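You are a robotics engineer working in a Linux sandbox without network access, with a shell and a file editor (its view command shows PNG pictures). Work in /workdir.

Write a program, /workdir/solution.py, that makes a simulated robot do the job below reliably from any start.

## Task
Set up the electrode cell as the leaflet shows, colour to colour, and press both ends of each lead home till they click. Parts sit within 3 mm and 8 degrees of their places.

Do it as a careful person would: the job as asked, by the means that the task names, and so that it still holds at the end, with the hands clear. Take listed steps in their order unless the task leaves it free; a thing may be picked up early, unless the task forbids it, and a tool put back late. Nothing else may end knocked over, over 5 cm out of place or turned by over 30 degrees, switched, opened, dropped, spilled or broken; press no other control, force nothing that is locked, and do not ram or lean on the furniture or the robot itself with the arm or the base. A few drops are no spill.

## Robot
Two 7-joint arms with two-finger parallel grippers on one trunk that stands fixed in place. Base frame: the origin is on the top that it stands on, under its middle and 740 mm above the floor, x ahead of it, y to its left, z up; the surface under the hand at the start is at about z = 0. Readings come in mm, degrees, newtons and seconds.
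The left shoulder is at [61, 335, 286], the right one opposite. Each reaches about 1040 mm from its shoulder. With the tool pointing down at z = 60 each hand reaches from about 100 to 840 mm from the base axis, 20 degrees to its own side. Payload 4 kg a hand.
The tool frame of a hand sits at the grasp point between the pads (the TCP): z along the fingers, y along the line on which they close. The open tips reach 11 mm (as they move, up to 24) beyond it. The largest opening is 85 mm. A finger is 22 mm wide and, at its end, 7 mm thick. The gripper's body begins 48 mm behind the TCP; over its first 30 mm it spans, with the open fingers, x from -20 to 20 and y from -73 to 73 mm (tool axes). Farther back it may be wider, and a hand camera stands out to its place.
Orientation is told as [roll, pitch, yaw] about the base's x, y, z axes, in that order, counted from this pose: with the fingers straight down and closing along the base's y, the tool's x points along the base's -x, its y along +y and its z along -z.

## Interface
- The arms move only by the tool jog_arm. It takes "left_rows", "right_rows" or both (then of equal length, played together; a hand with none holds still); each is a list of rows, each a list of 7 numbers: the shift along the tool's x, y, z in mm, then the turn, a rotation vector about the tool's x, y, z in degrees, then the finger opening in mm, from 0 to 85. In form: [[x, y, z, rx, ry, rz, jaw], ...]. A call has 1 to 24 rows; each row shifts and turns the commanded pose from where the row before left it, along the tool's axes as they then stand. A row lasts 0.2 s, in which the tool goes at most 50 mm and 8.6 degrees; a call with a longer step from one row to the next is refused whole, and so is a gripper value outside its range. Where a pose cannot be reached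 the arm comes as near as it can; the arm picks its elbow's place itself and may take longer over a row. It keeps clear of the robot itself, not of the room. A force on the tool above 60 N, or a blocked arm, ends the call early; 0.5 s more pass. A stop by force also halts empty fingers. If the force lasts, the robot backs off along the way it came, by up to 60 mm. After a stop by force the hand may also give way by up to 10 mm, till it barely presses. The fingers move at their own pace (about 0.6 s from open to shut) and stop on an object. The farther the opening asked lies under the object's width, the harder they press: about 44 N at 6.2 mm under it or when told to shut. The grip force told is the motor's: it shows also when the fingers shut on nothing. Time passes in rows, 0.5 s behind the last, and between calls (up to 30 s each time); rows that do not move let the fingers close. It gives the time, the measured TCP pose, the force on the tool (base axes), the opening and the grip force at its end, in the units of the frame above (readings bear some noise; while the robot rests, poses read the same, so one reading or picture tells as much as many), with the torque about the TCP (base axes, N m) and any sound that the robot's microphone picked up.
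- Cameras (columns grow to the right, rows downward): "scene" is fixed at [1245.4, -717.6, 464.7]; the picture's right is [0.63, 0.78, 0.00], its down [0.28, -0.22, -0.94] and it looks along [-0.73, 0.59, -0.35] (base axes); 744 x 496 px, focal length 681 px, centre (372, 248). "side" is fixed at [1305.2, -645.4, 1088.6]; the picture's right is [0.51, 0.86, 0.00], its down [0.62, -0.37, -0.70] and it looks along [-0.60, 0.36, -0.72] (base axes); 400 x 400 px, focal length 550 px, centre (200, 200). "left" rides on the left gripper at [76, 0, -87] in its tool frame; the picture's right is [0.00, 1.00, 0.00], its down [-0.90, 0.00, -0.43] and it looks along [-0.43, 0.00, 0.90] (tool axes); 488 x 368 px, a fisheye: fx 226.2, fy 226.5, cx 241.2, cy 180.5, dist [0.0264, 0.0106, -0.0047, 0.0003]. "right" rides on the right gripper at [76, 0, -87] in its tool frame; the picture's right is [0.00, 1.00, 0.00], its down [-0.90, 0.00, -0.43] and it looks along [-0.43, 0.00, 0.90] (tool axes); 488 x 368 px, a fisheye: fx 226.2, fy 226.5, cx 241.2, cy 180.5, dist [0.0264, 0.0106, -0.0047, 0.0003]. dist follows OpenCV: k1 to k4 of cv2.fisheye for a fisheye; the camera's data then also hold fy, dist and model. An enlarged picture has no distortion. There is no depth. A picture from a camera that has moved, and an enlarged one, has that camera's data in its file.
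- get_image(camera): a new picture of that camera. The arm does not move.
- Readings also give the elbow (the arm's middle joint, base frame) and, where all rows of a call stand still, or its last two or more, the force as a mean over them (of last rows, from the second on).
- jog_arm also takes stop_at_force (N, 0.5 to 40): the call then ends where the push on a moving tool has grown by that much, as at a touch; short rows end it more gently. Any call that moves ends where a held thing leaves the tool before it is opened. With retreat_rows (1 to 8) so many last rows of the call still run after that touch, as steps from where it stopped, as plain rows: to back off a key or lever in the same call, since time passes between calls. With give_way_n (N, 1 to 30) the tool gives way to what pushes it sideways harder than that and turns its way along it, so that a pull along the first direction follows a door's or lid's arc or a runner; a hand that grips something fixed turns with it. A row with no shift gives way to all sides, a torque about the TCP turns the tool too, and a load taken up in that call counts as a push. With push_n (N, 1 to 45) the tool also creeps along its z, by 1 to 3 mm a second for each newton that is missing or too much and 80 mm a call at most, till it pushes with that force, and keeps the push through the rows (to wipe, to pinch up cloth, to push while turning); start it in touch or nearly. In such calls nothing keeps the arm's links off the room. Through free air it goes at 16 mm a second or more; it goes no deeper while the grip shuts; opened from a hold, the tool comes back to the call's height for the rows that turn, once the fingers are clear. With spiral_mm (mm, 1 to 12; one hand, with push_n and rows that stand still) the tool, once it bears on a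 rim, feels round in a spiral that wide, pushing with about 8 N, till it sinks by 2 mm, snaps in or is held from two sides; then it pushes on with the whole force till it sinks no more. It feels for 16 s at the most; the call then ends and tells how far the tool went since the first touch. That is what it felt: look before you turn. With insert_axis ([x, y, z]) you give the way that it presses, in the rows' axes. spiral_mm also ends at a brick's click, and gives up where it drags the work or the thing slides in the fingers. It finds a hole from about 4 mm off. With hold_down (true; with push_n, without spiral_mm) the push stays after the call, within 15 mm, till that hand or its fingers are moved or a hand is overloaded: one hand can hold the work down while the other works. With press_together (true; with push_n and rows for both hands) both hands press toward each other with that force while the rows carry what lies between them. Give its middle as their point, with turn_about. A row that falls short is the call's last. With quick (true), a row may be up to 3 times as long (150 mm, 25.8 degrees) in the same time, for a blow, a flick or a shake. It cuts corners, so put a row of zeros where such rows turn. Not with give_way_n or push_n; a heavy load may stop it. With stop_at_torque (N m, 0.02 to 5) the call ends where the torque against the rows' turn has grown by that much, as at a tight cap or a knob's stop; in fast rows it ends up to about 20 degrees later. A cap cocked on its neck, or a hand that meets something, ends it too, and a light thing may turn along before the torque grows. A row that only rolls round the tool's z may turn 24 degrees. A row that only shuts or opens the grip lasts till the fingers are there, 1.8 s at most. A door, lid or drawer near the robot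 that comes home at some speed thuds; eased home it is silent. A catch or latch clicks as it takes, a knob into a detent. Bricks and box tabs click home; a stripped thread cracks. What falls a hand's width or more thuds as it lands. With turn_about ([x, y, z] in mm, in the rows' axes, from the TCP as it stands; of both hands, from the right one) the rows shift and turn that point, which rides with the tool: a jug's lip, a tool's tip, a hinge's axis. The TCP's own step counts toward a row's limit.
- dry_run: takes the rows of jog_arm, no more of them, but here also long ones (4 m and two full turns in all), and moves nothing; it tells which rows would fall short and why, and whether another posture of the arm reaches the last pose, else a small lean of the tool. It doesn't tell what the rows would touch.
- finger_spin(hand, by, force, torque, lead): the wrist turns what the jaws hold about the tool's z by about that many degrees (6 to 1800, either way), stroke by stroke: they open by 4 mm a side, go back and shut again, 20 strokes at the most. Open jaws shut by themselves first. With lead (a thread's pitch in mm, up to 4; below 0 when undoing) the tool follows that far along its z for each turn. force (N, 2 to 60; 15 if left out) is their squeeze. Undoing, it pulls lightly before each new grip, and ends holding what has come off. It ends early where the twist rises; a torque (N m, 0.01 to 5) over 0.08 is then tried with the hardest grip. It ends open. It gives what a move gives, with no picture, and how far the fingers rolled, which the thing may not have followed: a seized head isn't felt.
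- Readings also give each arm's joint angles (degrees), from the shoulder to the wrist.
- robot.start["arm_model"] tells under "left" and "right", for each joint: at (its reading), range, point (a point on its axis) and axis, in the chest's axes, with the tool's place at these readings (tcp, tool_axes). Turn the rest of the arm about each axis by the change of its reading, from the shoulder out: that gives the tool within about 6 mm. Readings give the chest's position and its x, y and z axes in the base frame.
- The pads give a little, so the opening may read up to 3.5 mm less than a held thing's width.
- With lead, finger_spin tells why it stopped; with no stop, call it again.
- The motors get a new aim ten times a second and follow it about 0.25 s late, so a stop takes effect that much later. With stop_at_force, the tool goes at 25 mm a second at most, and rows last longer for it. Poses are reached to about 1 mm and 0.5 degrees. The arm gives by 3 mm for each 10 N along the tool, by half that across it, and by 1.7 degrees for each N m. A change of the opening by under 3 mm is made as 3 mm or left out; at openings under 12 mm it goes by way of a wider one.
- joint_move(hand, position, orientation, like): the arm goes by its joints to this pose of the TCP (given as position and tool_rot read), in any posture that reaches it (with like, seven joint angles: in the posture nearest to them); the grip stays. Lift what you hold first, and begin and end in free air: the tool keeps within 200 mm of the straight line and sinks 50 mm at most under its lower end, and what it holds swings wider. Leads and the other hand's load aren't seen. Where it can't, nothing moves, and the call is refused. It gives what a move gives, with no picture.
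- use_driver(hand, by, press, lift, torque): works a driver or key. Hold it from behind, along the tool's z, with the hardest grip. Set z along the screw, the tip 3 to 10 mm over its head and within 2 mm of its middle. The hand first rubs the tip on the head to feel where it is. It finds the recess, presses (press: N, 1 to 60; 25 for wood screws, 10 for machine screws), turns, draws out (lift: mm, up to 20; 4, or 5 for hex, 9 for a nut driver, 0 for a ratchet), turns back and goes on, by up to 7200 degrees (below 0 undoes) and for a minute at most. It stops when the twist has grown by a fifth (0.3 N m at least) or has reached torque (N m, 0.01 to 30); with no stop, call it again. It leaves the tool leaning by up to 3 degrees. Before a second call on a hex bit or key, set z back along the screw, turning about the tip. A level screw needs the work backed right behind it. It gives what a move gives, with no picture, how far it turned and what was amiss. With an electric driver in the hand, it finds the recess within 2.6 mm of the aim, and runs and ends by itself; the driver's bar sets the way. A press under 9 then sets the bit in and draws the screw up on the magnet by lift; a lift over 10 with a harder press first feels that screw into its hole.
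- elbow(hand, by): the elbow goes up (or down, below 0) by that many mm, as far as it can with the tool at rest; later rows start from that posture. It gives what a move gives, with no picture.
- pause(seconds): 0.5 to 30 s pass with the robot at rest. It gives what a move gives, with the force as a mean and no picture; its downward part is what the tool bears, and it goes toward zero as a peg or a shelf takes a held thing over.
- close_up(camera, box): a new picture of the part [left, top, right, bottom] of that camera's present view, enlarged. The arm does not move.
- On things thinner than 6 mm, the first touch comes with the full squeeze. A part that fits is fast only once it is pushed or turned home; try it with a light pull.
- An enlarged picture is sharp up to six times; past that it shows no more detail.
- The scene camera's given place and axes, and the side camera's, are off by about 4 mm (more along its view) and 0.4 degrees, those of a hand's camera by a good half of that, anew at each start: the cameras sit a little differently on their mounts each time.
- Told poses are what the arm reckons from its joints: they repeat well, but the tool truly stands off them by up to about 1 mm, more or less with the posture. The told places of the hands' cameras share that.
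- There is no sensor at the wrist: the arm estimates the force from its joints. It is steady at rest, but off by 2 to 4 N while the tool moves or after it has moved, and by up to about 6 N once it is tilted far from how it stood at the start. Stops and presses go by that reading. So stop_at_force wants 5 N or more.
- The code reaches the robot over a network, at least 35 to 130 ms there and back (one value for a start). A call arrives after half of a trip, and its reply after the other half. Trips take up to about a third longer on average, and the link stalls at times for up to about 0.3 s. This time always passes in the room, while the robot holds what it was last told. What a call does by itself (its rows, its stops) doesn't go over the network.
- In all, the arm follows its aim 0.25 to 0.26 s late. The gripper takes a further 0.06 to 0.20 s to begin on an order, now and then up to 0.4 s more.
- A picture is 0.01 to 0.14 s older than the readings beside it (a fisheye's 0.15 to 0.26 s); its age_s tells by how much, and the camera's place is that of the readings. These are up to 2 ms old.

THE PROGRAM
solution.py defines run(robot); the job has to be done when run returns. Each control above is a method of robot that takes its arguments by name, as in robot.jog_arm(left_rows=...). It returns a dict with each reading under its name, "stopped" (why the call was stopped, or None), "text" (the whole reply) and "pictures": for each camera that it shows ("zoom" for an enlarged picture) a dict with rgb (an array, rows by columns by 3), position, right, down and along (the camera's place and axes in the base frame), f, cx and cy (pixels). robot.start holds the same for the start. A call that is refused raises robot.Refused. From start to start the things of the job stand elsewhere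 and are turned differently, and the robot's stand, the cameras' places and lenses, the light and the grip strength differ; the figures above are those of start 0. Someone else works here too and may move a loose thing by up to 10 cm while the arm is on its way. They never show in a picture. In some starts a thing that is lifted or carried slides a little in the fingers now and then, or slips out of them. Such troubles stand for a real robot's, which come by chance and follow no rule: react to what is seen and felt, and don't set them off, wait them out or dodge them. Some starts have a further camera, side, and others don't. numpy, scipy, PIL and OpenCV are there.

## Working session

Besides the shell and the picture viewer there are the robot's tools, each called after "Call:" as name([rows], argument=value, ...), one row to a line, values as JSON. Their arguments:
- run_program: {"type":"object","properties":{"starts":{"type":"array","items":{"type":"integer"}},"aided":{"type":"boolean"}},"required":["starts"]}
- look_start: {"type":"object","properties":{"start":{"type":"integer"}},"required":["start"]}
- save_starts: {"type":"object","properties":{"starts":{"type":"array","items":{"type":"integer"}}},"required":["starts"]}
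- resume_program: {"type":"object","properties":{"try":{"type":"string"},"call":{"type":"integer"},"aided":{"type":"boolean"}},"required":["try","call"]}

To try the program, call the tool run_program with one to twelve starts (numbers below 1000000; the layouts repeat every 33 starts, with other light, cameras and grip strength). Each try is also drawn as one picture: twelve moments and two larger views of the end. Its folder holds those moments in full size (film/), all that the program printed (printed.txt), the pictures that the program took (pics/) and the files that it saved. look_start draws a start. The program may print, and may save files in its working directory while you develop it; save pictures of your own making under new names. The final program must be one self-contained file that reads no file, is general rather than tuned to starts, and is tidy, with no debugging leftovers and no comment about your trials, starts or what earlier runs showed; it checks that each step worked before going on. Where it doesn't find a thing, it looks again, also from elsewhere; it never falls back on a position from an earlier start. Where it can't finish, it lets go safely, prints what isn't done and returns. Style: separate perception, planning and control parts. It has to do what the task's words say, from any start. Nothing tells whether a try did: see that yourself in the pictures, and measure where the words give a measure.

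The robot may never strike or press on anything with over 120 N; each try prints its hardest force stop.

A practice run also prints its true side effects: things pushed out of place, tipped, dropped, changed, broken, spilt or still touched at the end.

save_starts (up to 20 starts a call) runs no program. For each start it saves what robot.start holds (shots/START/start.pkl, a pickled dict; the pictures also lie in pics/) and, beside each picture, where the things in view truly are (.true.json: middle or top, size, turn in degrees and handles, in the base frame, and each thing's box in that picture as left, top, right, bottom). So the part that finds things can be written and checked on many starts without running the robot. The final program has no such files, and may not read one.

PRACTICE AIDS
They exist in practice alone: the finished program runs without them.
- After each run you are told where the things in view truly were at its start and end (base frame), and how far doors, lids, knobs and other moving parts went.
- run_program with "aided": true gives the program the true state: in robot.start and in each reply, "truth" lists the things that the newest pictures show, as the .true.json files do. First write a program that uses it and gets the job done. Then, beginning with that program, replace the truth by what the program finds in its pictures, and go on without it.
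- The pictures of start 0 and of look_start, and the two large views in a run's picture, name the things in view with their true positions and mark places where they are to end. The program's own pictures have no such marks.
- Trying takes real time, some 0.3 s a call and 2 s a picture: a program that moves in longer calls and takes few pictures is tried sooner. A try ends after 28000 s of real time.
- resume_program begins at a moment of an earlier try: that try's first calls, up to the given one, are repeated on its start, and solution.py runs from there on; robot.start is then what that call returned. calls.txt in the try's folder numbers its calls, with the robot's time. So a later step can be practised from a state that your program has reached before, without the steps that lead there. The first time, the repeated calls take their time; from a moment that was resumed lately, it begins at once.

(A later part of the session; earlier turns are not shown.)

```bash
cd /workdir && cat src/c_things.py src/g_observer.py
```

```text
# ---- The things of the job. Each has a frame whose z points up as it stands, or back as it goes in ----

LEADS = ("blue", "green", "red")
CONNECTORS, PLUGS = ([f"{colour} {end}" for colour in LEADS] for end in ("connector", "plug"))
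HOLES = {"yellow": (-13.4, 13.4), "blue": (13.4, 13.4), "red": (13.4, -13.4), "green": (-13.4, -13.4)}
SOCKETS = {"green": 28.0, "red": 70.0, "blue": 112.0}
RACK = {"red": -60.0, "yellow": -20.0, "green": 20.0, "blue": 60.0}
RING = np.array([-75.0, 0, 35])         # the middle of the ring's floor on the potentiostat
TAILS = {"connector": [17.0, 0, 4.7], "plug": [0.0, 0, 23]}           # where the cable leaves each end of a lead
CABLE = 340.0                           # how far apart those ends may be taken
TABLE = ((-60.0, 1100.0), (-420.0, 420.0))

# Where each part belongs, in the order of the leaflet: on which thing, and how in that thing's frame.
SEATS = {
    "glass": ("potentiostat", pose(RING)),
    "magnet": ("glass", pose([0, 0, 4])),
    "lid": ("potentiostat", pose(RING + 52 * Z)),
    **{f"{colour} electrode": ("lid", pose([x, y, 36])) for colour, (x, y) in HOLES.items()},
    **{f"{colour} connector": (f"{colour} electrode", pose([0, 0, 24.5])) for colour in LEADS},
    **{f"{colour} plug": ("potentiostat", pose([SOCKETS[colour], -74.3, 48], turn(X, 90))) for colour in LEADS},
}


class Rest(NamedTuple):
    """One way in which a thing may rest, and the round mark by which it is spotted then."""
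    attitude: np.ndarray                # its pose, with the mark straight above the origin
    height: float                       # of the mark
    look: str
    radius: float
    inner: float = 0.0                  # of a mark that is a ring
    turns: int = 1                      # how many headings to try
    reach: float = 6.0
    spread: tuple = (4, 4, 1, 0.3, 0.3, 15)


class Kind(NamedTuple):
    model: list
    solids: list                        # its body first
    rests: list
    size: float                         # radius of a ball that holds it
    enough: float = 0.42                # the share of its outline that shows it beyond doubt


def lying(colour, radius):
    return Rest(pose(radius * Z, turn(Y, 90)), radius, colour, 8, turns=8, spread=(5, 5, 2, 8, 8, 25))


def electrode(colour):
    radius, look, top = (2.6, "light", 26) if colour == "yellow" else (1.7, "yellow", 24)
    return Kind([(rod(-14 * Z, 14 * Z, 5.9), colour), (rod(14 * Z, top * Z, radius), look)],
                [post(-14 * Z, 14 * Z, 6), post(-58 * Z, -14 * Z, 3), post(14 * Z, top * Z, radius)],
                [Rest(pose(68 * Z), 72, colour, 7, spread=(4, 4, 1.5, 1, 1, 0.01)), lying(colour, 6)], 30)


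def holder(colours):
    """The holder with these electrodes in it."""
    heads = [(rod([RACK[c], 0, 54], [RACK[c], 0, 82], 5.9), c) for c in colours]
    return Kind([(block([-82, 82], [-20.5, 20.5], [54]), "light"), *heads],
                [box([-83, 83], [-22, 22], [0, 55]), box([-89, 89], [-36, 36], [0, 10])],
                [Rest(pose(-RACK[c] * X), 72, c, 7, 0, 30, 10, (5, 5, 1, 0.1, 0.1, 8)) for c in colours[:2]], 100, 0.3)


def connector(colour):
    return Kind([(rod(-10.5 * Z, 10.5 * Z, 7.5), colour)],
                [post(-10.5 * Z, 10.5 * Z, 7.5), post([7, 0, 4.7], [17, 0, 4.7], 2.4)],
                [lying(colour, 7.5), Rest(pose(10.5 * Z), 12, colour, 8, spread=(4, 4, 2, 5, 5, 0.01))], 20)


def plug(colour):
    return Kind([(rod(-14 * Z, 14 * Z, 6), colour), (rod(14 * Z, 23 * Z, 3.6, 2.3), colour),
                 (rod(-27.5 * Z, -14 * Z, 1.7), "light")],
                [post(-14 * Z, 14 * Z, 6), post(-28 * Z, -14 * Z, 1.8), post(14 * Z, 24 * Z, 3)], [lying(colour, 6)], 30)


KINDS = {
    "potentiostat": Kind(
        [(rod(RING, RING + 11 * Z, 34.3), "dark"), (disc(RING + 11 * Z, 28.5), "pale"),
         (block([-139.4, 30], [-59.7, 59.7], [35]), "light"), (block([0, 139.4], [-59.7, 59.7], [83.5]), "light")],
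        [box([-140, 140], [-60, 60], [0, 35]), box([0, 140], [-60.5, 60], [0, 84]), post(RING, RING + 11 * Z, 34.5),
         post([-75, 45, 35], [-75, 45, 111], 4)],
        [Rest(pose([75, 0, 0]), 46, "dark", 34.3, 28.5, 24, 20, (6, 6, 0.3, 0.05, 0.05, 10))], 160),
    "leaflet": Kind(
        [(np.array([[x, y, z] for x in (-210, 210) for y, z in ((-96, 2), (56, 263))], float), "light")],
        [(pose([0, -20, 132], turn(X, -30.2)), np.array([214, 8, 156]), False), box([-214, 214], [-50, 100], [0, 70]),
         box([-214, 214], [10, 100], [0, 180])],
        [], 260),
    "holder": holder(list(HOLES)),
    "glass": Kind(
        [(disc(60 * Z, 28), "pale"), (disc(60 * Z, 25), "dim")], [post(0 * Z, 60 * Z, 28)],
        [Rest(pose(), 60, "pale", 28.3, 24.7, reach=4, spread=(4, 4, 1, 0.3, 0.3, 0.01))], 45),
    "magnet": Kind(
        [(np.r_[rod(1 * Z, 10 * Z, 9.5), rod(0 * Z, 11 * Z, 8.4)], "light")], [post(0 * Z, 11 * Z, 9.5)],
        [Rest(pose(), 8, "light", 10, spread=(4, 4, 1, 0.3, 0.3, 0.01)),
         Rest(pose([-5.5, 0, 9.5], turn(Y, 90)), 12, "light", 9, turns=7, spread=(4, 4, 1, 0.3, 0.3, 20))], 15, 0.6),
    "lid": Kind(
        [(rod(8 * Z, 22 * Z, 30), "light"), *((block([4.7 * s, 9.4 * s], [28, 52.7], [14, 22]), "light") for s in (-1, 1)),
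         *((disc([x, y, 22], 9), colour) for colour, (x, y) in HOLES.items())],
        [post(0 * Z, 22 * Z, 30), box([-10, 10], [25, 53], [13, 22])],
        [Rest(pose(), 20, "light", 30, turns=12, reach=8)], 55),
    **{f"{colour} electrode": electrode(colour) for colour in HOLES},
    **{f"{colour} connector": connector(colour) for colour in LEADS},
    **{f"{colour} plug": plug(colour) for colour in LEADS},
}
RINGS = {colour: (disc([x, -60.5, 48], 11.2, Y), colour) for colour, x in SOCKETS.items()}
FRONT = [*RINGS.values(), KINDS["potentiostat"].model[-1]]
GLASS_FLOOR = [(disc(4 * Z, 25), "dim")]
MAGNET_IN_GLASS = [(KINDS["magnet"].model[0][0], "pale")]


def find_tail(body, colour, views):
    """Turn a connector's body so that its tail is where the views show one. Also tells how much
    better that is than a tail at the other end."""
    flip, roll = grid([0, 180], np.arange(0, 360, 6))
    poses = body @ spin(X, flip) @ spin(Z, roll)
    along, around = grid(np.arange(-9.0, 2), np.arange(0, 360, 45))
    tail = carry(poses, TAILS["connector"] + along[:, None] * X + 1.2 * heading(around)[:, [2, 0, 1]])
    score = 0
    for view in views:
        free = np.ones(view.size[::-1], np.uint8)
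        cv2.fillConvexPoly(free, cv2.convexHull(np.int32(view.project(carry(body, rod(-11 * Z, 11 * Z, 8))))), 0)
        x, y = np.moveaxis(np.clip(view.project(tail), 0, view.size - 1).astype(int), -1, 0)
        score = score + (free[y, x] * (2 * view.sample(LOOKS[colour][0], tail) - 1)).mean(1) / len(views)
    best = score.argmax()
    return poses[best], score[best] - 1.3 * max(score[flip != flip[best]].max(), 0)


def find_leaflet(views, open_side):
    """The leaflet is too large for one view: try it everywhere along the wall, against all of them."""
    x, y, yaw = grid(np.arange(150, 960, 24), np.arange(60, 380, 20), np.arange(-42, 43, 7))
    guesses = pose(np.c_[x, -open_side * y, 0 * x], turn(Z, yaw + 90 + 90 * open_side))
    model = KINDS["leaflet"].model
    places, outward, _ = outline(model, np.array([0, -500, 420]), 32)
    score = 0
    for view in views:
        inside, outside = (carry(guesses, places + side * outward) for side in (-18, 18))
        step = np.log((view.sample(0, inside) + 15) / (view.sample(0, outside) + 15))
        score = score + (np.tanh(2 * step) * view.shows(inside) * view.shows(outside)).sum(1)
    return best_fit(model, views, guesses[np.argsort(score)[-3:]], (15, 15, 1, 0.1, 0.1, 5), 25)


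def sort_of(name):
    return name.split()[-1]


def colour_of(name):
    return name.split()[0]


def ends_of(colour):
    return [f"{colour} plug", f"{colour} connector"]


def middle(name, T):
    return carry(T, KINDS[name].model[0][0].mean(0))


def is_upright(T):
    return abs(T[2, 2]) > 0.7


def around(place, reach):
    return [(place[i] - reach, place[i] + reach) for i in (0, 1)]


class Scene:
    """Where the things are believed to be."""

    def __init__(self, open_side):
        self.open_side, self.kinds, self.poses = open_side, dict(KINDS), {}
        self.seated, self.racked = set(), list(HOLES)
        self.hints = {}                 # where to look first for things whose pose isn't known
        self.doubtful = set()           # ends of leads that are too covered to tell how they lie
        self.cables = {}                # by colour, places on the leads round the end that was inspected last
        self.other_arm = []
        self.misses = []                # tool poses at which taking a part, or putting it in, went wrong
        self.fixed = [post([60, y, 0], [60, y, 335], 52) for y in (-330, 330)]          # the robot's own columns
        self.fixed += [post(0 * Z, 150 * Z, 75), post(0 * Z, 1000 * Z, 30), box([-430, -230], [-999, 999], [0, 1500]),
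                       box([-999, 2000], sorted([-420 * open_side, -620 * open_side]), [0, 1500])]      # and the walls

    def solids(self, names):
        return [solid for name in names if name in self.poses for solid in placed(self.poses[name], KINDS[name].solids)]

    def obstacles(self, without=(), floor=0.0, other_arm=True):
        unknown = [] if "leaflet" in self.poses else [box([150, 1150], [-600, 600], [0, 270])]
        things = self.solids(name for name in self.poses
                             if name not in without and (name in self.seated or sort_of(name) not in TAILS))
        return Obstacles(self.fixed + self.other_arm * other_arm + unknown + things, floor)

    def tethered(self, name, hang=0.0, without=()):
        """The obstacles for a hand that holds a part, or holds its cable so far from it."""
        world = self.obstacles(without)
        for other in self.seated.intersection(ends_of(colour_of(name))) if sort_of(name) in TAILS else []:
            world.leash = origin(self.poses[other]), CABLE - hang
        return world

    def cruise(self):
        """The height above which no cable hangs."""
        return 175.0 if any(sort_of(name) == "connector" for name in self.seated) else 0.0

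    def ground(self, name):
        """The height of what a thing stands on."""
        line = self.poses[name][:3, 3] * [1, 1, 0] + np.arange(0.5, self.poses[name][2, 3] + 2)[:, None] * Z
        return float((Obstacles(self.solids(["potentiostat", "holder"])).distance(line) < 0).sum())

    def note(self, name, T):
        """Put a thing down as being at this pose; what it carries goes along."""
        for part in self.seated:
            if SEATS[part][0] == name:
                self.note(part, T @ invert(self.poses[name]) @ self.poses[part])
        self.poses[name] = T
        if name == "holder":
            self.poses.update({f"{colour} electrode": T @ pose([RACK[colour], 0, 68]) for colour in self.racked})

    def lose(self, name, place):
        if name not in ("potentiostat", "holder"):        # those stay in the way till they are found
            self.poses.pop(name, None)
        self.hints[name] = place * [1, 1, 0]

    def unrack(self, name):
        self.racked = [colour for colour in self.racked if f"{colour} electrode" != name]
        self.kinds["holder"] = holder(self.racked)

    def seat(self, name):
        host, seat = SEATS[name]
        return self.poses[host] @ seat

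    def is_proud(self, name):
        """Whether a plug was seen to stand out of its socket."""
        return name in PLUGS and (invert(self.seat(name)) @ self.poses[name])[2, 3] > 3.5

    def stubs(self):
        """The first stretch of cable of each connector that is on, where that is still straight."""
        return Obstacles([solid for name in self.seated.intersection(CONNECTORS)
                          for solid in placed(self.poses[name], [post(TAILS["connector"], TAILS["connector"] + 21 * X, 2)])], -np.inf)

    def strands(self, name):
        """Places that may get in the way as this part is taken: on its own lead, and on the others."""
        if sort_of(name) not in TAILS:
            return np.zeros((2, 0, 4))
        own = self.cables[colour_of(name)]
        own = own[Obstacles(self.solids([name]), -np.inf).distance(own[:, :3]) > 7]
        others = [self.cables[colour] for colour in LEADS if colour != colour_of(name)]
        return own[own[:, 3] <= 3.6], np.concatenate([own[own[:, 3] > 3.6], *others])

    def cord(self, name, views):
        """How the cable runs from an end of a lead."""
        tails = self.poses[name][None]
        if sort_of(name) == "connector" and name in self.doubtful:
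            flip, roll = grid([0, 180], np.arange(0, 360, 15))
            tails = tails @ spin(X, flip) @ spin(Z, roll)
        return trace_cable(colour_of(name), views, Obstacles(self.solids(["potentiostat", name])),
                           carry(tails, TAILS[sort_of(name)]), axis(tails, 2 if sort_of(name) == "plug" else 0))

    def find_ends(self, colour, views):
        """Note the loose ends of a lead that are among the places on it; gives their names."""
        loose, found = [name for name in ends_of(colour) if name not in self.seated], {}
        seats = Obstacles([solid for name in (*ends_of(colour), f"{colour} electrode")
                           for solid in placed(self.seat(name), KINDS[name].solids)], -np.inf)
        thick = self.cables[colour]
        thick = thick[(thick[:, 3] > 3.6) & (seats.distance(thick[:, :3]) > 6)]
        attitudes = frame(np.r_[heading(*grid(np.arange(0, 360, 45), [0, -40, 40])), [Z, -Z]], [0.3, 0.5, 0.1])
        for _ in range(3):
            if len(thick):
                near = norm(thick[:, :3] - thick[thick[:, 3].argmax(), :3]) < 25
                guesses, thick = pose(thick[near, :3].mean(0), attitudes), thick[~near]
                fits = {name: best_fit(KINDS[name].model, views, guesses, (4, 4, 4, 20, 20, 20), 6) for name in loose}
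                name = max(loose, key=lambda name: fits[name][1])
                if fits[name][1] > found.get(name, 0.3):
                    self.poses[name], found[name] = fits[name]
        for name, share in found.items():
            margin = np.inf
            if sort_of(name) == "connector":
                self.poses[name], margin = find_tail(self.poses[name], colour, views)
            (self.doubtful.add if margin < 0.08 or share < KINDS[name].enough else self.doubtful.discard)(name)
        return list(found)

    def search(self, name, views, area=TABLE, most=4):
        """Where in the views a thing may be, as (pose, share of its outline seen), best first."""
        kind, found = self.kinds[name], []
        others = [other for other in self.poses if other != name]
        screens = Obstacles(self.fixed + self.solids(other for other in others if other in self.seated
                                                     or other == "leaflet" or "electrode" in other and name != "holder"))
        supports = Obstacles(self.solids(other for other in others if other in ("potentiostat", "holder")))
< truncated lines 286-344 >
... keeps the scene up to date."""

    TILES = ((520, 140), (180, 140), (860, 140), (700, -110))       # ahead, and toward the open side

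    def __init__(self, hand, scene):
        self.hand, self.scene, self.scene_camera = hand, scene, SceneCamera(hand.link)
        self.end_views = []

    def stand_over(self, target, distance, steepness, **wishes):
        hand, world = self.hand, self.scene.obstacles()
        for scale in (1.0, 1.35, 1.8):
            for tool, posture in plan_view(hand.arm, world, hand.joints, target, distance * scale, steepness, **wishes):
                if hand.travel(world, [tool], posture, self.scene.cruise()):
                    return
        raise Trouble("there is no place to look from")

    def look(self, target, radius, distance=200.0, steepness=(75, 90, 60, 45), **wishes):
        self.stand_over(target, distance, steepness, **wishes)
        return self.hand.picture(target, radius)

    def survey(self, steepness=(90, 75, 60)):
        """Pictures of the whole table."""
        views = []
        for x, y in self.TILES:
            target = np.array([x, y * self.scene.open_side, 0.0])
            self.stand_over(target, 520, steepness, spare=340)
            if not self.scene.poses and not views:
                self.hand.cast = self.hand.link.colour_cast(self.hand.name)
            views.append(self.hand.picture(target, 290))
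        return views

    def calibrate(self):
        """Learn the camera's true place by rolling the hand over the ring."""
        hand, world, series = self.hand, self.scene.obstacles(), []
        ring = self.scene.poses["potentiostat"] @ pose(RING + 11 * Z)
        hand.grip(30)
        for height in (250, 95):
            tools = pose(origin(ring) + height * Z, DOWN @ turn(Z, np.arange(0, 360, 15)))
            postures, cost = hand.arm.best_postures(tools[:, None], world)
            cost += 3 * abs(postures[:, 6])
            for i in cheapest(cost)[:3]:
                if hand.travel(world, [tools[i]], postures[i]):
                    series.append([sighting for roll in (-110, 0, 110) for sighting in self.spot_ring(ring, tools[i] @ spin(Z, roll))])
                    break
        if max(map(len, series), default=0) < 2:
            raise Trouble("the ring doesn't show from above")
        hand.correction = calibrate(series, ring[2, 3])

    def spot_ring(self, ring, tool):
        """The hand's pose and the place at which its camera sees the top of the ring from there, if it does."""
        model = [(corners - RING - 11 * Z, look) for corners, look in KINDS["potentiostat"].model[:2]]
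        self.hand.go(tool)
        views, spread, steps = [self.hand.picture(origin(ring), 55)], (5, 5, 5, 0.3, 0.3, 0.01), np.arange(-14, 15, 7)
        T, share = fit(model, views, best_fit(model, views, ring @ pose(block(steps, steps, [0])), spread, 7)[0], spread, FINE)
        return [(self.hand.pose, origin(T))] if share > 0.45 else []

    def align_scene_camera(self):
        """Move the scene camera so that it sees the potentiostat where the hand's camera does."""
        camera, T = self.scene_camera, self.scene.poses["potentiostat"]
        view = camera.picture(carry(T, [70, -30, 60]), 110)
        guesses = T @ pose(block([-8, 0, 8], [0], [-8, 0, 8]))
        found, share = best_fit(FRONT, [view], guesses, (6, 6, 6, 0.01, 0.01, 0.01), 10)
        if share > 0.25:
            camera.correction = pose(origin(T - found)) @ camera.correction

    def sketch(self, names, views, area=TABLE):
        """Note roughly where these things are."""
        for name in names:
            self.scene.poses.pop(name, None)
        for name in names:
            for T in self.candidates(name, views, area)[:1]:
                self.scene.note(name, T)

    def candidates(self, name, views, area=TABLE):
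        """Where the views may show a thing, best first, but not where another is known to be."""
        rivals = [middle(other, T) for other, T in self.scene.poses.items()
                  if other != name and name != "holder"
                  and (other in self.scene.seated or "electrode" in other or other in ("potentiostat", "lid"))]
        found = [T for T, share in self.scene.search(name, views, area)
                 if share > 0.6 * KINDS[name].enough and all(norm(middle(name, T) - rival) > 14 for rival in rivals)]
        plugs = [self.scene.poses[other] for other in PLUGS if other in self.scene.poses and name in CONNECTORS]
        return sorted(found, key=lambda T: any(gap(T, other)[0] < 18 for other in plugs))     # a plug passes for a connector

    def inspect(self, name, T, sides=1):
        """Look closely where a thing may be, from so many sides if it doesn't show. If it is there,
        measure its pose from two sides and note it."""
        kind, seen = self.scene.kinds[name], []
        distance, spare = max(200.0, 2.6 * kind.size), min(kind.size + 5, 60)
        for _ in range(sides + 1):
            target = middle(name, T)
            views = [self.look(target, kind.size + 25, distance, avoid=seen, spare=spare)]
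            found, share = max([fit(kind.model, views, T, self.freedom(name, T), (5.0, 4.0, *FINE)),
                                *self.scene.search(name, views, around(target, kind.size + 30), 3)], key=lambda one: one[1])
            if share > 0.8 * kind.enough:
                T = found
                if norm(middle(name, T) - target) < 20:
                    break
            else:
                seen.append(views[0].eye - target)
                if len(seen) == sides:
                    return False
        views.append(self.look(middle(name, T), kind.size + 20, distance, (65, 80, 50), avoid=[views[0].eye - target], spare=spare))
        T = fit(kind.model, views, T, self.freedom(name, T), (5.0, 4.0, *FINE))[0]
        share = np.mean([fit(kind.model, [view], T, (1, 1, 0.3, 0.2, 0.2, 0.5), FINE[1:])[1] for view in views])
        if share > kind.enough:
            self.scene.note(name, T)
        return share > kind.enough

    def look_round(self, place, count):
        """Wide views of a place from so many sides, as far as the hand gets there."""
        views, bulky = [], self.scene.solids(["potentiostat", "holder", "leaflet", "glass", "lid"])
        for steepness in ((75, 90, 60, 45), (60, 75, 45), (60, 75, 45))[-count:]:
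            with suppress(Trouble):
                views.append(self.look(place, 110, 250, steepness, avoid=[view.eye - place for view in views], spare=30))
                views[-1].screen = bulky + placed(self.hand.pose, [FINGERS])
        return views

    def inspect_end(self, name, place):
        """Look round a place and note the cables there; and the end of a lead, if it is there."""
        scene = self.scene
        for _ in range(2):
            self.end_views = self.look_round(place, 3)
            if len(self.end_views) < 2:
                return False
            scene.cables = {colour: coloured_places(colour, self.end_views) for colour in LEADS}
            if name not in scene.find_ends(colour_of(name), self.end_views):
                return False
            place, aimed_at = origin(scene.poses[name]), place
            if norm(place - aimed_at) < 45:
                break
        return True

    def inspect_cord(self, name):
        """Follow the cable from the end that was inspected last."""
        farther_on = self.scene.cord(name, self.end_views).places[20]
        return self.scene.cord(name, self.end_views + self.look_round(farther_on, 2))

    @staticmethod
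    def freedom(name, T):
        """How far a rough pose may be off: what stands keeps its height and stays upright."""
        return (3, 3, 3, 8, 8, 8) if abs(T[2, 2]) < 0.99 else (3, 3, 0.7, 0.2, 0.2, 4)

    def clues(self, name):
        """Where a thing may be, and from how many sides to look there: where it was last seen, then
        round there, then all over the table."""
        scene = self.scene
        if name in scene.poses:
            last = scene.poses[name]
            yield last, 1
            scene.lose(name, origin(last))
        if name in scene.hints:
            place = scene.hints.pop(name)
            nearby = self.look(place, 190, 380, (90, 75, 60), spare=150)
            yield from zip(self.candidates(name, [nearby], around(place, 220)), (2, 1, 1))
        for steepness in ((90, 75, 60), (60, 75, 45)):
            yield from zip(self.candidates(name, self.survey(steepness)), (3, 2, 1, 1))

    def locate(self, name):
        tried = []
        for T, sides in self.clues(name):
            with suppress(Trouble):
                if sort_of(name) not in TAILS:
                    if self.inspect(name, T, sides):
                        return
                elif sum(norm(origin(T) - place) < 30 for place in tried) < (1 if sides < 3 else 2):
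                    tried.append(origin(T))
                    if self.inspect_end(name, origin(T)):
                        return
        raise Trouble(f"the {name} isn't found")

    def refine(self, name, target=None, radius=None):
        """Correct a thing's pose by a picture from where the hand is; tells whether it shows there."""
        kind, T = self.scene.kinds[name], self.scene.poses[name]
        view = self.hand.picture(middle(name, T) if target is None else target, radius or kind.size + 10)
        spread = (1.5, 1.5, 0.3, 0.3, 0.3, 2)
        T, share = fit(kind.model, [view], T, spread, FINE)
        if share > 0.6 * kind.enough:
            self.scene.note(name, T)
        return share > 0.6 * kind.enough

    def find_sockets(self):
        """Correct the potentiostat's pose by a look at its front."""
        T, seen = self.scene.poses["potentiostat"], []
        target = carry(T, [SOCKETS["red"], -60, 48])
        for _ in range(3):
            view = self.look(target, 95, 250, (45, 60), avoid=seen, spare=60,
                             dislike=lambda ways: (angle(ways, Z - 1.5 * axis(T, 1)) / 25) ** 2)
            guesses = T @ pose(block([0], [-5, 5, 15], [0]))
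            found, share = best_fit(FRONT, [view], guesses, (5, 5, 0.3, 0.05, 0.05, 3), 8)
            if share > 0.35:
                return self.scene.note("potentiostat", found)
            seen.append(view.eye - target)
        raise Trouble("the sockets aren't found")

    def look_into_glass(self):
        """Note where the glass in the ring is, and the magnet in it; tells which of them are there."""
        scene, seat = self.scene, self.scene.seat("glass")
        view = self.look(origin(seat), 48, 200, (90, 80), spare=80)
        glass, share = fit(GLASS_FLOOR, [view], seat, (1, 1, 1, 0.1, 0.1, 0.01), FINE)
        if share < 0.3 or gap(glass, seat)[0] > 4:
            return []
        scene.note("glass", pose(origin(glass) * [1, 1, 0] + seat[2, 3] * Z, seat[:3, :3]))
        places = scene.seat("magnet") @ pose(block([-10, 0, 10], [-10, 0, 10], [0]))
        flat, on_rim = (rest.attitude for rest in KINDS["magnet"].rests)
        on_rim = (places[:, None] @ spin(Z, np.arange(0, 180, 45)) @ on_rim).reshape(-1, 4, 4)
        magnet, share = max((best_fit(MAGNET_IN_GLASS, [view], guesses, (5, 5, 0.1, 0.01, 0.01, 20), 7)
                             for guesses in (places @ flat, on_rim)), key=lambda found: found[1])
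        if share < 0.42:
            return ["glass"]
        scene.note("magnet", magnet)
        return ["glass", "magnet"]

    def check(self, name):
        """Look, from several sides if need be, whether a part is in its seat, and note its pose if so."""
        if name in ("glass", "magnet"):
            return name in self.look_into_glass()
        kind, seat, sort, seen = KINDS[name], self.scene.seat(name), sort_of(name), []
        if sort == "connector" and name in self.scene.poses and is_upright(self.scene.poses[name]):
            seat = pose(origin(seat), frame(axis(seat, 2), axis(self.scene.poses[name], 0)))
        target, model = middle(name, seat), kind.model[:2] if sort == "plug" else kind.model
        spread, leeway = ((3, 3, 1, 3, 3, 0.01), 8) if sort == "connector" else ((1.5, 1.5, 1.5, 2, 2, 2), 3.5)
        guesses = seat @ pose(block([0], [0], [0, 4, 8] if sort == "plug" else [0]))         # a plug may stand proud
        for _ in range(3):
            view = self.look(target, kind.size + 15, 200, (60, 75, 45), avoid=seen, spare=min(kind.size, 40))
            T, share = max((fit(model, [view], guess, spread, (5.0, 4.0, *FINE), seat[:3, :3]) for guess in guesses),
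                           key=lambda found: found[1])
            if share > 0.75 * kind.enough and gap(T, guesses)[0].min() < leeway and gap(T, seat)[1] < 8:
                self.scene.note(name, T)
                return True
            seen.append(view.eye - target)
        return False

    def in_hand(self, name, held):
        """How a part lies in the tool frame, as it is seen between the fingers."""
        kind, tool = KINDS[name], self.hand.pose
        view = self.hand.picture(middle(name, tool @ held), kind.size + 15)
        if sort_of(name) == "electrode":
            self.refine("lid", origin(self.scene.seat(name)) - 14 * Z, 45)
        return invert(tool) @ fit(kind.model, [view], tool @ held, IN_PADS, FINE, tool[:3, :3])[0]

    def sight(self, name, held, helper):
        """How the end of a lead lies in the tool frame, going by where pictures from several sides show it against
        its seat. The cable may have swung it in the fingers."""
        hand, model, tool, seen = self.hand, KINDS[name].model, self.hand.pose, []
        part = tool @ held
        sighting = Sighting(self.scene, name, part, placed(tool, finger_solids(hand.opening)))
        own_view, views = hand.picture(sighting.target, 45), sighting.views
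        moved = sighting.add(own_view)
        sighting.add(self.scene_camera.picture(sighting.target, 45))
        while name in CONNECTORS and not sighting.is_crossed() and len(seen) < 3:
            view = helper.look(sighting.target, avoid=seen, dislike=sighting.dislike)
            if view is None:
                break
            seen.append(view.eye - sighting.target)
            sighting.add(view)
        if not sighting.is_crossed() and own_view not in views:
            views.append(own_view)
        if not sighting.is_crossed():
            return invert(tool) @ fit(model, views, shifted(part, moved), IN_PADS, FINE, tool[:3, :3])[0]
        near, share = fit(model, views, part, (2.5, 2, 2.5, 1, 6, 1), (4.0, *FINE), tool[:3, :3])
        x, z, swing = grid([-4, 4], [-4, 4], [-36, -18, 0, 18, 36])
        pads = tool @ pose((tip_reach(hand.opening) - 5) * Z)
        guesses = pads @ pose(np.c_[x, 0 * x, z], turn(Y, swing)) @ invert(pads) @ part
        swung, swung_share = best_fit(model, views, guesses, (3, 2, 3, 1, 10, 1), 4, tool[:3, :3])
        return invert(tool) @ (swung if swung_share > 1.4 * share + 0.08 else near)
```

```bash
cd /workdir && cat src/e_plan.py
```

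```text
class Handling(NamedTuple):
    """How a kind of part is gripped, by its round body, and put in."""
    width: float
    body: tuple                         # the stretch of its axis that the pads may hold
    bite: float                         # how much of that they should
    steepest: float                     # how far the fingers may lean from that axis as it goes in
    gape: float                         # the opening to come with, the one to hold with and the one to let go with
    hold: float
    leave: float
    lift: float                         # how far it is lifted clear
    entry: float                        # how far it goes into its seat
    mouth: float                        # how far the seat's mouth lies behind the seated part's origin


HOVER = 60.0                            # the hand takes a last look from so far before a grasp
STANDOFF = 16.0                         # and with the part so far before its seat's mouth
STRADDLE = 40.0                         # the opening with one finger inside the glass and one outside
TOPPLE = 14.0                           # how far the top of a magnet on its rim is dragged to tip it over
DANGLE = 400.0                          # how far a lead reaches down from its connector
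CORD_GAPE = 16.0                        # the opening to come to a cable with
HANDLING = {
    "glass": Handling(56, (25, 60), 22, 30, 72, 52, 66, 15, 11, 11),
    "magnet": Handling(19, (0, 11), 6.5, 0, 29, 14, 21, 15, 45, 45),
    "lid": Handling(60, (8, 22), 12, 30, 76, 55, 70, 15, 10, 8),
    "electrode": Handling(12, (-14, 14), 17, 105, 22, 6, 18, 48, 44, -14),
    "connector": Handling(15, (-10.5, 10.5), 13, 105, 22, 5, 21, 25, 10, -15),
    "plug": Handling(12, (-7, 14), 19, 105, 20, 3, 18, 25, 14, -14),
}


def centred(name, held):
    """How a round part lies in the tool frame once the pads have closed on its sides or its ends."""
    along = axis(held, 2)
    flat = unit(along * (Y if abs(along[1]) > 0.75 else X + Z))
    place = middle(name, held) if name != "lid" else origin(held)
    R = turn(unit(np.cross(along, flat)), angle(along, flat))
    return pose(place * [1, 0, 1], R) @ shifted(held, -place)


def load_spheres(name, held):
    """Spheres round a part that lies so in the tool frame."""
    rows = []
    for T, half, _ in placed(held, KINDS[name].solids):
        radius = min(half)
        spans = [np.linspace(radius - h, h - radius, int(np.ceil((h - radius) / radius * 1.5)) + 1) for h in half]
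        rows += [(*centre, radius) for centre in carry(T, block(*spans))]
    return np.array(rows)


def covered(G, stations, tip):
    """Which of these places on a part's axis the pads cover."""
    line = carry(invert(G), stations[:, None] * Z)
    return (abs(line[..., 0]) < 10.5) & (line[..., 2] < tip - 1.5) & (line[..., 2] > tip - 30)


def grasps(name, T, least=0.45):
    """Tool poses on a part, in its own frame, and how poor a hold each gives."""
    how, upright = HANDLING[sort_of(name)], is_upright(T)
    low, high = how.body
    if upright:
        rolls, stations = np.arange(0, 180, 15), high - np.array([0.5, 0.75][:1 + (name != "magnet")]) * how.bite
    else:                                                 # close level with the table
        rolls, stations = np.degrees(np.arctan2(T[2, 1], T[2, 0])) + np.array([0, -10, 10]), np.arange(low - 6, high + 7, 2)
    roll, tilt, station, flip = grid(rolls, np.arange(-150, 151, 15), stations, [0, 180])
    keep = abs(tilt) <= (45 if upright else 150)
    roll, tilt, station, flip = roll[keep], tilt[keep], station[keep], flip[keep]
    G = pose(station[:, None] * Z, turn(Z, roll) @ turn(Y, tilt) @ DOWN @ turn(Z, flip))
    tools, tip = T @ G, tip_reach(how.width)
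    down = -tools[:, 2, 2]
    corner = 11 * abs(tools[:, 2, 0]) + (how.gape / 2 + 7) * abs(tools[:, 2, 1])
    floor = T[2, 3] - (how.width / 2 if not upright else 100 if sort_of(name) == "electrode" else 0)
    depth = np.minimum(np.interp(abs(tilt), [0, 90], [how.bite / 2, 7]),
                       (tools[:, 2, 3] - corner - floor - 2) / np.maximum(down, 0.05))
    G = G @ pose((depth - tip)[:, None] * Z)
    held = 0.5 * covered(G, np.arange(low + 0.25, high, 0.5), tip).sum(1)
    weight = 12 if sort_of(name) in TAILS and least > 0.3 else 4        # what is to click needs a firm hold
    cost = weight * (1 - np.minimum(held / (0.88 * how.bite - 0.5), 1)) + (1 - down) + 5 * abs(tools[:, 2, 1])
    keep = (held >= least * how.bite) & (down > 0.45)
    G, cost = G[keep], cost[keep]
    own = Obstacles(KINDS[name].solids[1:], -np.inf)
    cost += squeeze(np.minimum(*(own.room(G, hand_spheres(w)) for w in (how.gape, how.width))) + 0.5) / 2
    return G[np.isfinite(cost)], cost[np.isfinite(cost)]


def squeeze(room):
    """The cost of having so little room."""
    return np.where(room > 0.3, 4 * np.exp(-np.maximum(room, 0) / 2.5), np.inf)


def backed(tools, distance):
    return tools @ pose(-distance * Z)


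def cheapest(cost, likeness=None):
    """The indices of the finite costs, lowest first; of those that are alike, only the lowest."""
    order = np.argsort(cost)[:np.isfinite(cost).sum()]
    if likeness is None or not len(order):
        return order
    return order[np.sort(np.unique(np.round(likeness[order]), axis=0, return_index=True)[1])]


def manner(name, G):
    """What tells grasps apart as a part goes in: their roll doesn't, unless the part's own does."""
    return np.c_[G[:, 2, 0] * 10, G[:, 2, 2] * 10, G[:, 2, 3] / 2, G[:, 0, :2] * 10 * (name == "lid"),
                 G[:, 0, :3] * (sort_of(name) == "connector")]


def reach_costs(arm, world, tools, gape):
    """Postures and costs to come to these tool poses with open fingers, and to lift from them."""
    postures, cost = arm.best_postures(np.stack([backed(tools, HOVER), tools, shifted(tools, 50 * Z)], 1), world)
    live = np.isfinite(cost)
    cost[live] += 2 * squeeze(np.min([world.room(backed(tools[live], d), hand_spheres(gape)) for d in (0, 20, HOVER)], 0))
    return postures, cost


def shunned(scene, tools):
    """The cost of trying again much like what went wrong."""
    return sum(5 * np.exp(-(distance / 30) ** 2 - (degrees / 20) ** 2)
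               for distance, degrees in (gap(miss, tools) for miss in scene.misses))


def tangle(tools, gape, strands, snag=14.0):
    """The cost of the cables and ends that would get under the open fingers, or between them and be snagged."""
    local, radii = carry(invert(tools), strands[:, :3]), strands[:, 3]
    behind = tip_reach(gape) + 1 + radii - local[..., 2]
    x, y = abs(local[..., 0]) - radii, abs(local[..., 1]) - radii - gape / 2
    within = (behind > 0) & (x < np.interp(behind, [36, 46], [12, 22]))
    between, under = within & (y < 0), within & (y > -2 * radii) & (y < np.interp(behind, [0, 8, 38, 48], [8, 14, 15, 36]))
    flat, thick = strands[:, 2] < 4.5, radii > 3.6
    return np.maximum(between * np.where(flat, 0.3, 1) * snag, under * np.where(thick, 12, np.where(flat, 1, 3))).max(-1, initial=0)


def pick_costs(arm, scene, name, tools, gape):
    """Postures and costs to take a part from where it is with the hand at these poses."""
    world = scene.obstacles([name], -5)
    postures, cost = reach_costs(arm, world, tools, gape)
    live = np.isfinite(cost)
    lifted = np.min([world.room(shifted(tools[live], height * Z), hand_spheres(gape - 6)) for height in (18, 36, 54)], 0)
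    own, others = scene.strands(name)
    cost[live] += squeeze(lifted + 1) + shunned(scene, tools[live]) + tangle(tools[live], gape, own, 1.5) + tangle(tools[live], gape, others)
    return postures, cost


def is_overhung(scene, name):
    """Whether a loose end of a lead would catch on something as it is lifted."""
    if sort_of(name) not in TAILS:
        return False
    spheres = load_spheres(name, scene.poses[name])
    return scene.obstacles([name], -5).clearance(spheres[:, :3] + np.arange(15, 70, 8)[:, None, None] * Z, spheres[:, 3]).min() < -1


def seat_costs(arm, scene, name, G, goals):
    """Postures and costs to put a part, gripped so, into each of the goals."""
    host, how = SEATS[name][0], HANDLING[sort_of(name)]
    world = scene.obstacles([name, host if host != "potentiostat" else "glass"], -5)
    tools = goals @ G
    before = shifted(tools, axis(goals[0], 2) * (how.entry + STANDOFF))
    postures, cost = arm.best_postures(np.stack([before, tools, backed(tools, 40)], 1), world)
    if angle(axis(G, 2), -Z) > how.steepest + 1:
        cost += np.inf
    live = np.isfinite(cost)
    if live.any():
        closed, open_ = hand_spheres(how.width), hand_spheres(how.leave)
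        cost[live] += squeeze(np.min([world.room(before[live], closed), world.room(tools[live], closed),
                                      *(world.room(backed(tools[live], d), open_) for d in (0, 15, 40))], 0))
        cost[live] += shunned(scene, tools[live]) + 4 * np.exp(-np.maximum(scene.stubs().room(tools[live], closed), 0) / 4)
    return postures, cost


def seat_options(scene, name):
    """The poses that a part may take in its seat, and their costs."""
    sort, seat = sort_of(name), scene.seat(name)
    goals = seat @ spin(Z, np.arange(0, 360, 360 if sort == "lid" else 5 if sort == "connector" else 10))
    cost = np.zeros(len(goals))
    if sort == "magnet":                                  # the fingers don't reach the glass's floor
        goals = shifted(goals, 14 * Z)
    if sort == "connector":                               # its cable should run clear of the others, toward its plug
        cable = carry(goals, TAILS[sort] + np.arange(-7, 33, 4)[:, None] * X)
        for other in (other for other in CONNECTORS if other != name):
            weight, width = (5, 12) if other in scene.seated else (8, 20)
            hindrance = weight * np.exp(-(norm((cable - origin(scene.seat(other)))[..., :2]).min(1) / width) ** 2)
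            cost += hindrance - hindrance.min()
        plug_at = origin(scene.seat(name.replace("connector", "plug")) @ pose(150 * Z))
        cost += (angle(axis(goals, 0), (plug_at - origin(seat)) * [1, 1, 0]) / 130) ** 2
    return goals, cost


class Plan(NamedTuple):
    cost: float = np.inf                # infinity if there is no way
    grasp: np.ndarray = None            # the tool in the part's frame
    gape: float = 0.0
    pick_posture: np.ndarray = None
    goal: np.ndarray = None             # the part's pose
    place_posture: np.ndarray = None


def plan_seat(arm, scene, name, grasp, posture):
    """The best way for a part that is gripped so to go into its seat, from about this posture."""
    goals, goal_costs = seat_options(scene, name)
    postures, cost = seat_costs(arm, scene, name, grasp, goals)
    cost += goal_costs + 0.5 * abs(postures - posture).max(1)
    return Plan(cost.min(), grasp, HANDLING[sort_of(name)].gape, posture, goals[cost.argmin()], postures[cost.argmin()])


def plan_install(arm, scene, name):
    """The best way to take a part from where it is to its seat."""
    T, best = scene.poses[name], Plan()
    G, hold_costs = grasps(name, T)
    if not len(G) or is_overhung(scene, name):
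        return best
    picks, costs = pick_costs(arm, scene, name, T @ G, HANDLING[sort_of(name)].gape)
    costs += hold_costs
    for i in cheapest(costs, manner(name, G)):
        if costs[i] + 0.5 < best.cost:
            plan = plan_seat(arm, scene, name, G[i], picks[i])
            best = min(best, plan._replace(cost=plan.cost + costs[i]), key=lambda one: one.cost)
    return best


def free_spots(scene, name):
    """Places on the table before the potentiostat to put a part down on, and the cost of how hemmed in they are."""
    x, y = grid(np.arange(-190, 171, 60), [-140, -180, -215])
    places, world = carry(scene.poses["potentiostat"], np.c_[x, y, 0 * x]) * [1, 1, 0], scene.tethered(name, 0, [name])
    places = places[norm(places - world.leash[0]) < world.leash[1]]
    room = Obstacles(world.solids, -np.inf).distance(places + 8 * Z) - KINDS[name].size
    cost = 2 * np.exp(-room / 25)
    for colour in LEADS:
        ends = [origin(scene.poses[end]) * [1, 1, 0] for end in ends_of(colour) if end in scene.poses and end != name]
        if ends:
            cost += 4 * np.exp(-norm(places[:, None] - np.linspace(ends[0], ends[-1], 20)).min(1) / 35)
    return places[room > 10], cost[room > 10]


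def handy_poses(arm, scene, name):
    """Poses on the free spots, and the costs of taking a part from them to its seat. Once the end of a lead
    is let go, its cable may roll it level and turn it a little."""
    T, how, world = scene.poses[name], HANDLING[sort_of(name)], scene.obstacles([name], -5)
    places, crowding = free_spots(scene, name)
    if is_upright(T):
        height, R = T[2, 3] - scene.ground(name), T[:3, :3]
    else:
        height, R = how.width / 2, frame(axis(T, 2) * [1, 1, 0], axis(T, 0))
    level = frame(R[:, 2], R[:, 0] * [1, 1, 0]) if abs(R[2, 0]) < 0.7 else R
    spots, yaws = places[:, None] + height * Z, turn(Z, np.arange(0, 360, 30))
    poses, settled = (pose(spots, yaws @ attitude).reshape(-1, 4, 4) for attitude in (R, level))
    goals, goal_costs = seat_options(scene, name)
    G, hold_costs = grasps(name, pose(height * Z, level))
    kinds = cheapest(hold_costs, manner(name, G))[:60]
    rest = np.array([hold_costs[i] + (seat_costs(arm, scene, name, G[i], goals)[1] + goal_costs).min() for i in kinds])
    cost = np.full(len(poses), np.inf)
    for i in cheapest(rest)[:4 * bool(len(poses))]:
        cost = np.minimum(cost, rest[i] + reach_costs(arm, world, settled @ G[kinds[i]], how.gape)[1])
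    cost = cost.reshape(-1, len(yaws))
    cost = 0.5 * cost + 0.25 * sum(np.minimum(np.roll(cost, side, 1), cost + 6) for side in (-1, 1))
    return poses, (cost + crowding[:, None]).ravel()


def plan_fetch(arm, scene, name, poses, onward):
    """The best way to put a part down in one of the handy poses. For that any hold will do, also one by its
    ends or a skew one, in which the closing fingers turn it. The cost is that of going on from there,
    or that of the grip if it is greater."""
    T, how, world = scene.poses[name], HANDLING[sort_of(name)], scene.obstacles([name], -5)
    G, hold_costs = grasps(name, T, 0.2)
    if not len(G) or not np.isfinite(onward).any() or is_overhung(scene, name):
        return Plan()
    poses, onward = poses[np.isfinite(onward)], onward[np.isfinite(onward)]
    distance, degrees = gap(T, poses)
    stations = np.arange(-30.0, 30)
    pads = covered(G, stations, tip_reach(how.width))
    off_middle = abs(pads @ stations) / pads.sum(1)
    holds = [(0, 0)] if is_upright(T) else [(0, skew) for skew in (0, -15, 15, -30, 30, -45, 45)]
    holds += [(90, skew) for skew in (0, -15, 15, -30, 30) if len(holds) > 1 and sort_of(name) == "connector"]
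    best, lowest = Plan(), np.inf
    for across, skew in holds:
        K, gape = spin(T[2, :3], across + skew), how.gape + across / 12 + 32 * np.sin(np.radians(abs(skew)))
        picks, costs = pick_costs(arm, scene, name, T @ K @ G, gape)
        costs += hold_costs + (skew / 22) ** 2 + across / 90 + (off_middle / 2) ** 2 * bool(across or skew)
        costs += squeeze(np.minimum(Obstacles(KINDS[name].solids, -np.inf).room(K @ G, hand_spheres(gape)) + 2,
                                    Obstacles(KINDS[name].solids[1:], -np.inf).room(K @ G, hand_spheres(gape - 7)) + 2))
        grips = spin(T[2, :3], across) @ G
        for i in cheapest(costs, np.c_[G[:, :3, 2] * 10, G[:, :3, 0]])[:3]:
            if costs[i] + onward.min() < lowest:
                postures, cost = reach_costs(arm, world, poses @ grips[i], gape)
                cost += costs[i] + onward + distance / 250 + degrees / 90 + 0.5 * abs(postures - picks[i]).max(1)
                if cost.min() < lowest:
                    j, lowest = cost.argmin(), cost.min()
                    best = Plan(max(onward[j], costs[i] - 2), K @ G[i], gape, picks[i], poses[j], postures[j])
    return best


class Hoist(NamedTuple):
    """A way to move an end of a lead by its cable."""
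    cost: float = np.inf
    tool: np.ndarray = None             # the pose to grip the cable at
    pick_posture: np.ndarray = None
    hang: float = 0.0                   # how far the end dangles below the fingers
    touchdown: np.ndarray = None        # the pose at which it meets the table again
    release: np.ndarray = None          # and the one at which it lies there
    place_posture: np.ndarray = None


def plan_hoist(arm, scene, name, cord):
    """The best way to lift an end that the fingers can't get at, and to lay it out on a free spot."""
    world, tip = scene.obstacles([name], -5), tip_reach(CORD_GAPE)
    sure = np.flatnonzero((cord.lengths > 10) & (cord.errors < 4))
    which, tilt, bearing, roll = grid(sure, [0, 20, 40], np.arange(0, 360, 45), np.arange(0, 360, 22.5))
    which, R = which.astype(int), turn(Z, bearing) @ turn(Y, tilt) @ DOWN @ turn(Z, roll)
    askew = abs(cord.directions[which, None] @ R)[:, 0]
    corner = 11 * abs(R[:, 2, 0]) + (CORD_GAPE / 2 + 7) * abs(R[:, 2, 1])
    depth = np.minimum(8.0, (cord.places[which, 2] + 1.5 - corner) / -R[:, 2, 2])
    keep = (askew[:, 1] < 0.4) & (askew[:, 2] < 0.8) & (depth > 1.5) & ((tilt > 0) | (bearing == 0))
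    which, tools = which[keep], backed(pose(cord.places[which], R), (tip - depth)[:, None])[keep]
    spots, crowding = free_spots(scene, name)
    if not len(tools) or not len(spots):
        return Hoist()
    strands = np.concatenate([rows[(rows[:, 3] > 3.6) | (colour != colour_of(name))] for colour, rows in scene.cables.items()])
    picks, costs = reach_costs(arm, world, tools, CORD_GAPE)
    costs += (3 * askew[keep, 1] + (8 - depth[keep]) / 4 + (cord.lengths / 30 + cord.errors / 3)[which]
              + shunned(scene, tools) + tangle(tools, CORD_GAPE, strands)
              + squeeze(np.min([world.room(shifted(tools, height * Z), hand_spheres(0)) for height in (20, 40, 60)], 0)))
    spot, yaw = grid(range(len(spots)), np.arange(0, 360, 45))
    crowding += 3 * np.exp(-norm(spots - origin(scene.poses[name])) / 60)
    spots, crowding = spots[spot.astype(int)], crowding[spot.astype(int)]
    toward_cell, best = unit((origin(scene.seat("glass")) - spots) * [1, 0.2, 0]), Hoist()
    for i in cheapest(costs, which[:, None] // 3)[:4]:
        hang, R = cord.lengths[which[i]] + 2 * KINDS[name].size, turn(Z, yaw) @ tools[i, :3, :3]
        touchdown = pose(spots + (hang + tip) * Z, R)
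        release = pose(spots + (hang - KINDS[name].size) * toward_cell + (tip + 14) * Z, R)
        world = scene.tethered(name, cord.lengths[which[i]], [name])
        postures, cost = arm.best_postures(np.stack([touchdown, release, backed(release, 50)], 1), world)
        cost += (costs[i] + crowding + abs(postures - picks[i]).max(1) + angle(heading(yaw), X) / 90
                 + squeeze(np.min([world.room(T, hand_spheres(CORD_GAPE)) for T in (touchdown, release)], 0) / 4))
        if cost.min() < best.cost:
            j = cost.argmin()
            best = Hoist(cost[j], tools[i], picks[i], hang, touchdown[j], release[j], postures[j])
    return best


def plan_layout(arm, scene, name, tool, posture):
    """Tool poses and postures to lift a lead by its connector, from above its plug, and to let the plug down
    on a free spot. They are near to the pose and the posture in which the connector goes onto its electrode."""
    plug_name, world = ends_of(colour_of(name))[0], scene.obstacles()
    spots, crowding = free_spots(scene, plug_name)
    x, y, _ = carry(invert(scene.poses["potentiostat"]), spots).T
    places = list(spots[cheapest(crowding + abs(x + 130) / 200 + abs(y + 215) / 30)[:1]])
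    if plug_name in scene.poses:
        places.insert(0, origin(scene.poses[plug_name]))
    stops = []
    for place in (place + (DANGLE + 180) * Z for place in places):
        tools = np.array([arm.raised(T, 0) for T in pose(place, turn(Z, np.arange(0, 360, 15.0)) @ tool[:3, :3])])
        postures, cost = arm.best_postures(np.stack([tools, shifted(tools, -190 * Z)], 1), world)
        cost += norm(origin(tools) - place) / 30 + abs(postures - posture).max(1) + squeeze(world.room(tools, hand_spheres(15)) / 4)
        stops += [(tools[i], postures[i]) for i in cheapest(cost)[:1]]
    return stops


def plan_touch(arm, world, places):
    """The tool pose and the posture to bear down on one of these places with closed fingertips."""
    which, tilt, bearing, roll = grid(range(len(places)), [0, 15, 30], np.arange(0, 360, 45), np.arange(0, 360, 45))
    R = turn(Z, bearing) @ turn(Y, tilt) @ DOWN @ turn(Z, roll)
    corner = 11 * abs(R[:, 2, 0]) + 7 * abs(R[:, 2, 1])
    tools = backed(pose(places[which.astype(int)] + corner[:, None] * Z, R), tip_reach(0))
    postures, cost = arm.best_postures(np.stack([backed(tools, HOVER), tools], 1), world)
    cost += tilt / 30 + squeeze(np.min([world.room(backed(tools, d), hand_spheres(0)) for d in (0, HOVER)], 0) / 8)
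    return [(tools[i], postures[i]) for i in cheapest(cost)[:6]]


def plan_press(arm, scene, name):
    """Tool poses and postures at which an end is pressed home: by a connector's top, or by the
    shoulder of a plug, with the fingers round its tail."""
    if name in CONNECTORS:
        return plan_touch(arm, scene.obstacles([name, SEATS[name][0]]), carry(scene.poses[name], 10.5 * Z)[None])
    seat, world = scene.seat(name), scene.obstacles([name])
    tools = pose(carry(seat, (14 + 11) * Z) + (tip_reach(7) - 8) * Z, frame(-Z, axis(seat, 2) * [[1], [-1]]))
    postures, cost = arm.best_postures(np.stack([backed(tools, HOVER), tools], 1), world)
    return [(tools[i], postures[i]) for i in cheapest(cost)]


def plan_topple(arm, scene):
    """How to tip over a magnet that stands on its rim: closed fingertips drag its top toward the more open side.
    Gives the opening, the tool poses at both ends of the stroke, and the posture."""
    T, world = scene.poses["magnet"], scene.obstacles(["magnet"])
    top, ways = middle("magnet", T) + 9.5 * Z, axis(T, 2) * [[1], [-1]]
    way = ways[Obstacles(world.solids, -np.inf).distance(top + 25 * ways).argmax()]
    for tool, posture in plan_touch(arm, world, top[None]):
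        return 0, tool, shifted(tool, TOPPLE * way), posture
    raise Trouble("no finger gets at the magnet")


def plan_nudge(arm, scene):
    """How to drag the magnet toward the middle of the glass, or off its rim, with one fingertip on its top while
    the other finger stays outside the wall. Gives the same as plan_topple."""
    T = scene.poses["magnet"]
    glass, magnet = origin(scene.poses["glass"]), middle("magnet", T)
    stroke = glass - magnet if is_upright(T) else np.copysign(TOPPLE, (glass - magnet) @ axis(T, 2)) * axis(T, 2)
    bearing, flip, lean, radius, share = grid(np.arange(0, 360, 15), [0, 180], [3, 8], np.arange(2, 14), [1, 0.7, 0.5, 0.3])
    spheres, half = hand_spheres(STRADDLE), share[:, None] * stroke * [0.5, 0.5, 0]
    edges = pose(glass + heading(bearing) * radius[:, None] + (15 if is_upright(T) else 23) * Z,
                 turn(Z, bearing - 90) @ turn(X, -lean) @ DOWN)         # of the fingertip, halfway along
    midway = edges @ pose([0, STRADDLE / 2, -tip_reach(STRADDLE)]) @ spin(Z, flip)
    strokes = np.stack([shifted(midway, -half), shifted(midway, half)], 1)
    beside = abs(carry(invert(shifted(edges, -half)), magnet))
    off_top = np.hypot(np.maximum(beside[:, 0] - 10, 0), beside[:, 1])
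    points = carry(strokes, spheres[0]) - glass
    wall = np.hypot(norm(points[..., :2]) - 26.5, np.maximum(points[..., 2] - 58.5, 0)) - 1.5 - spheres[1]
    world = scene.obstacles(["glass", "magnet"])
    postures, cost = arm.best_postures(strokes, world)
    cost += (squeeze(wall.min((1, 2))) + squeeze(world.room(strokes, spheres).min(1)) + 4 * (1 - share)
             + squeeze((7.5 if is_upright(T) else 4.5) - off_top))
    if cost.min() == np.inf:
        raise Trouble("no finger gets at the magnet")
    return STRADDLE, *strokes[cost.argmin()], postures[cost.argmin()]
```

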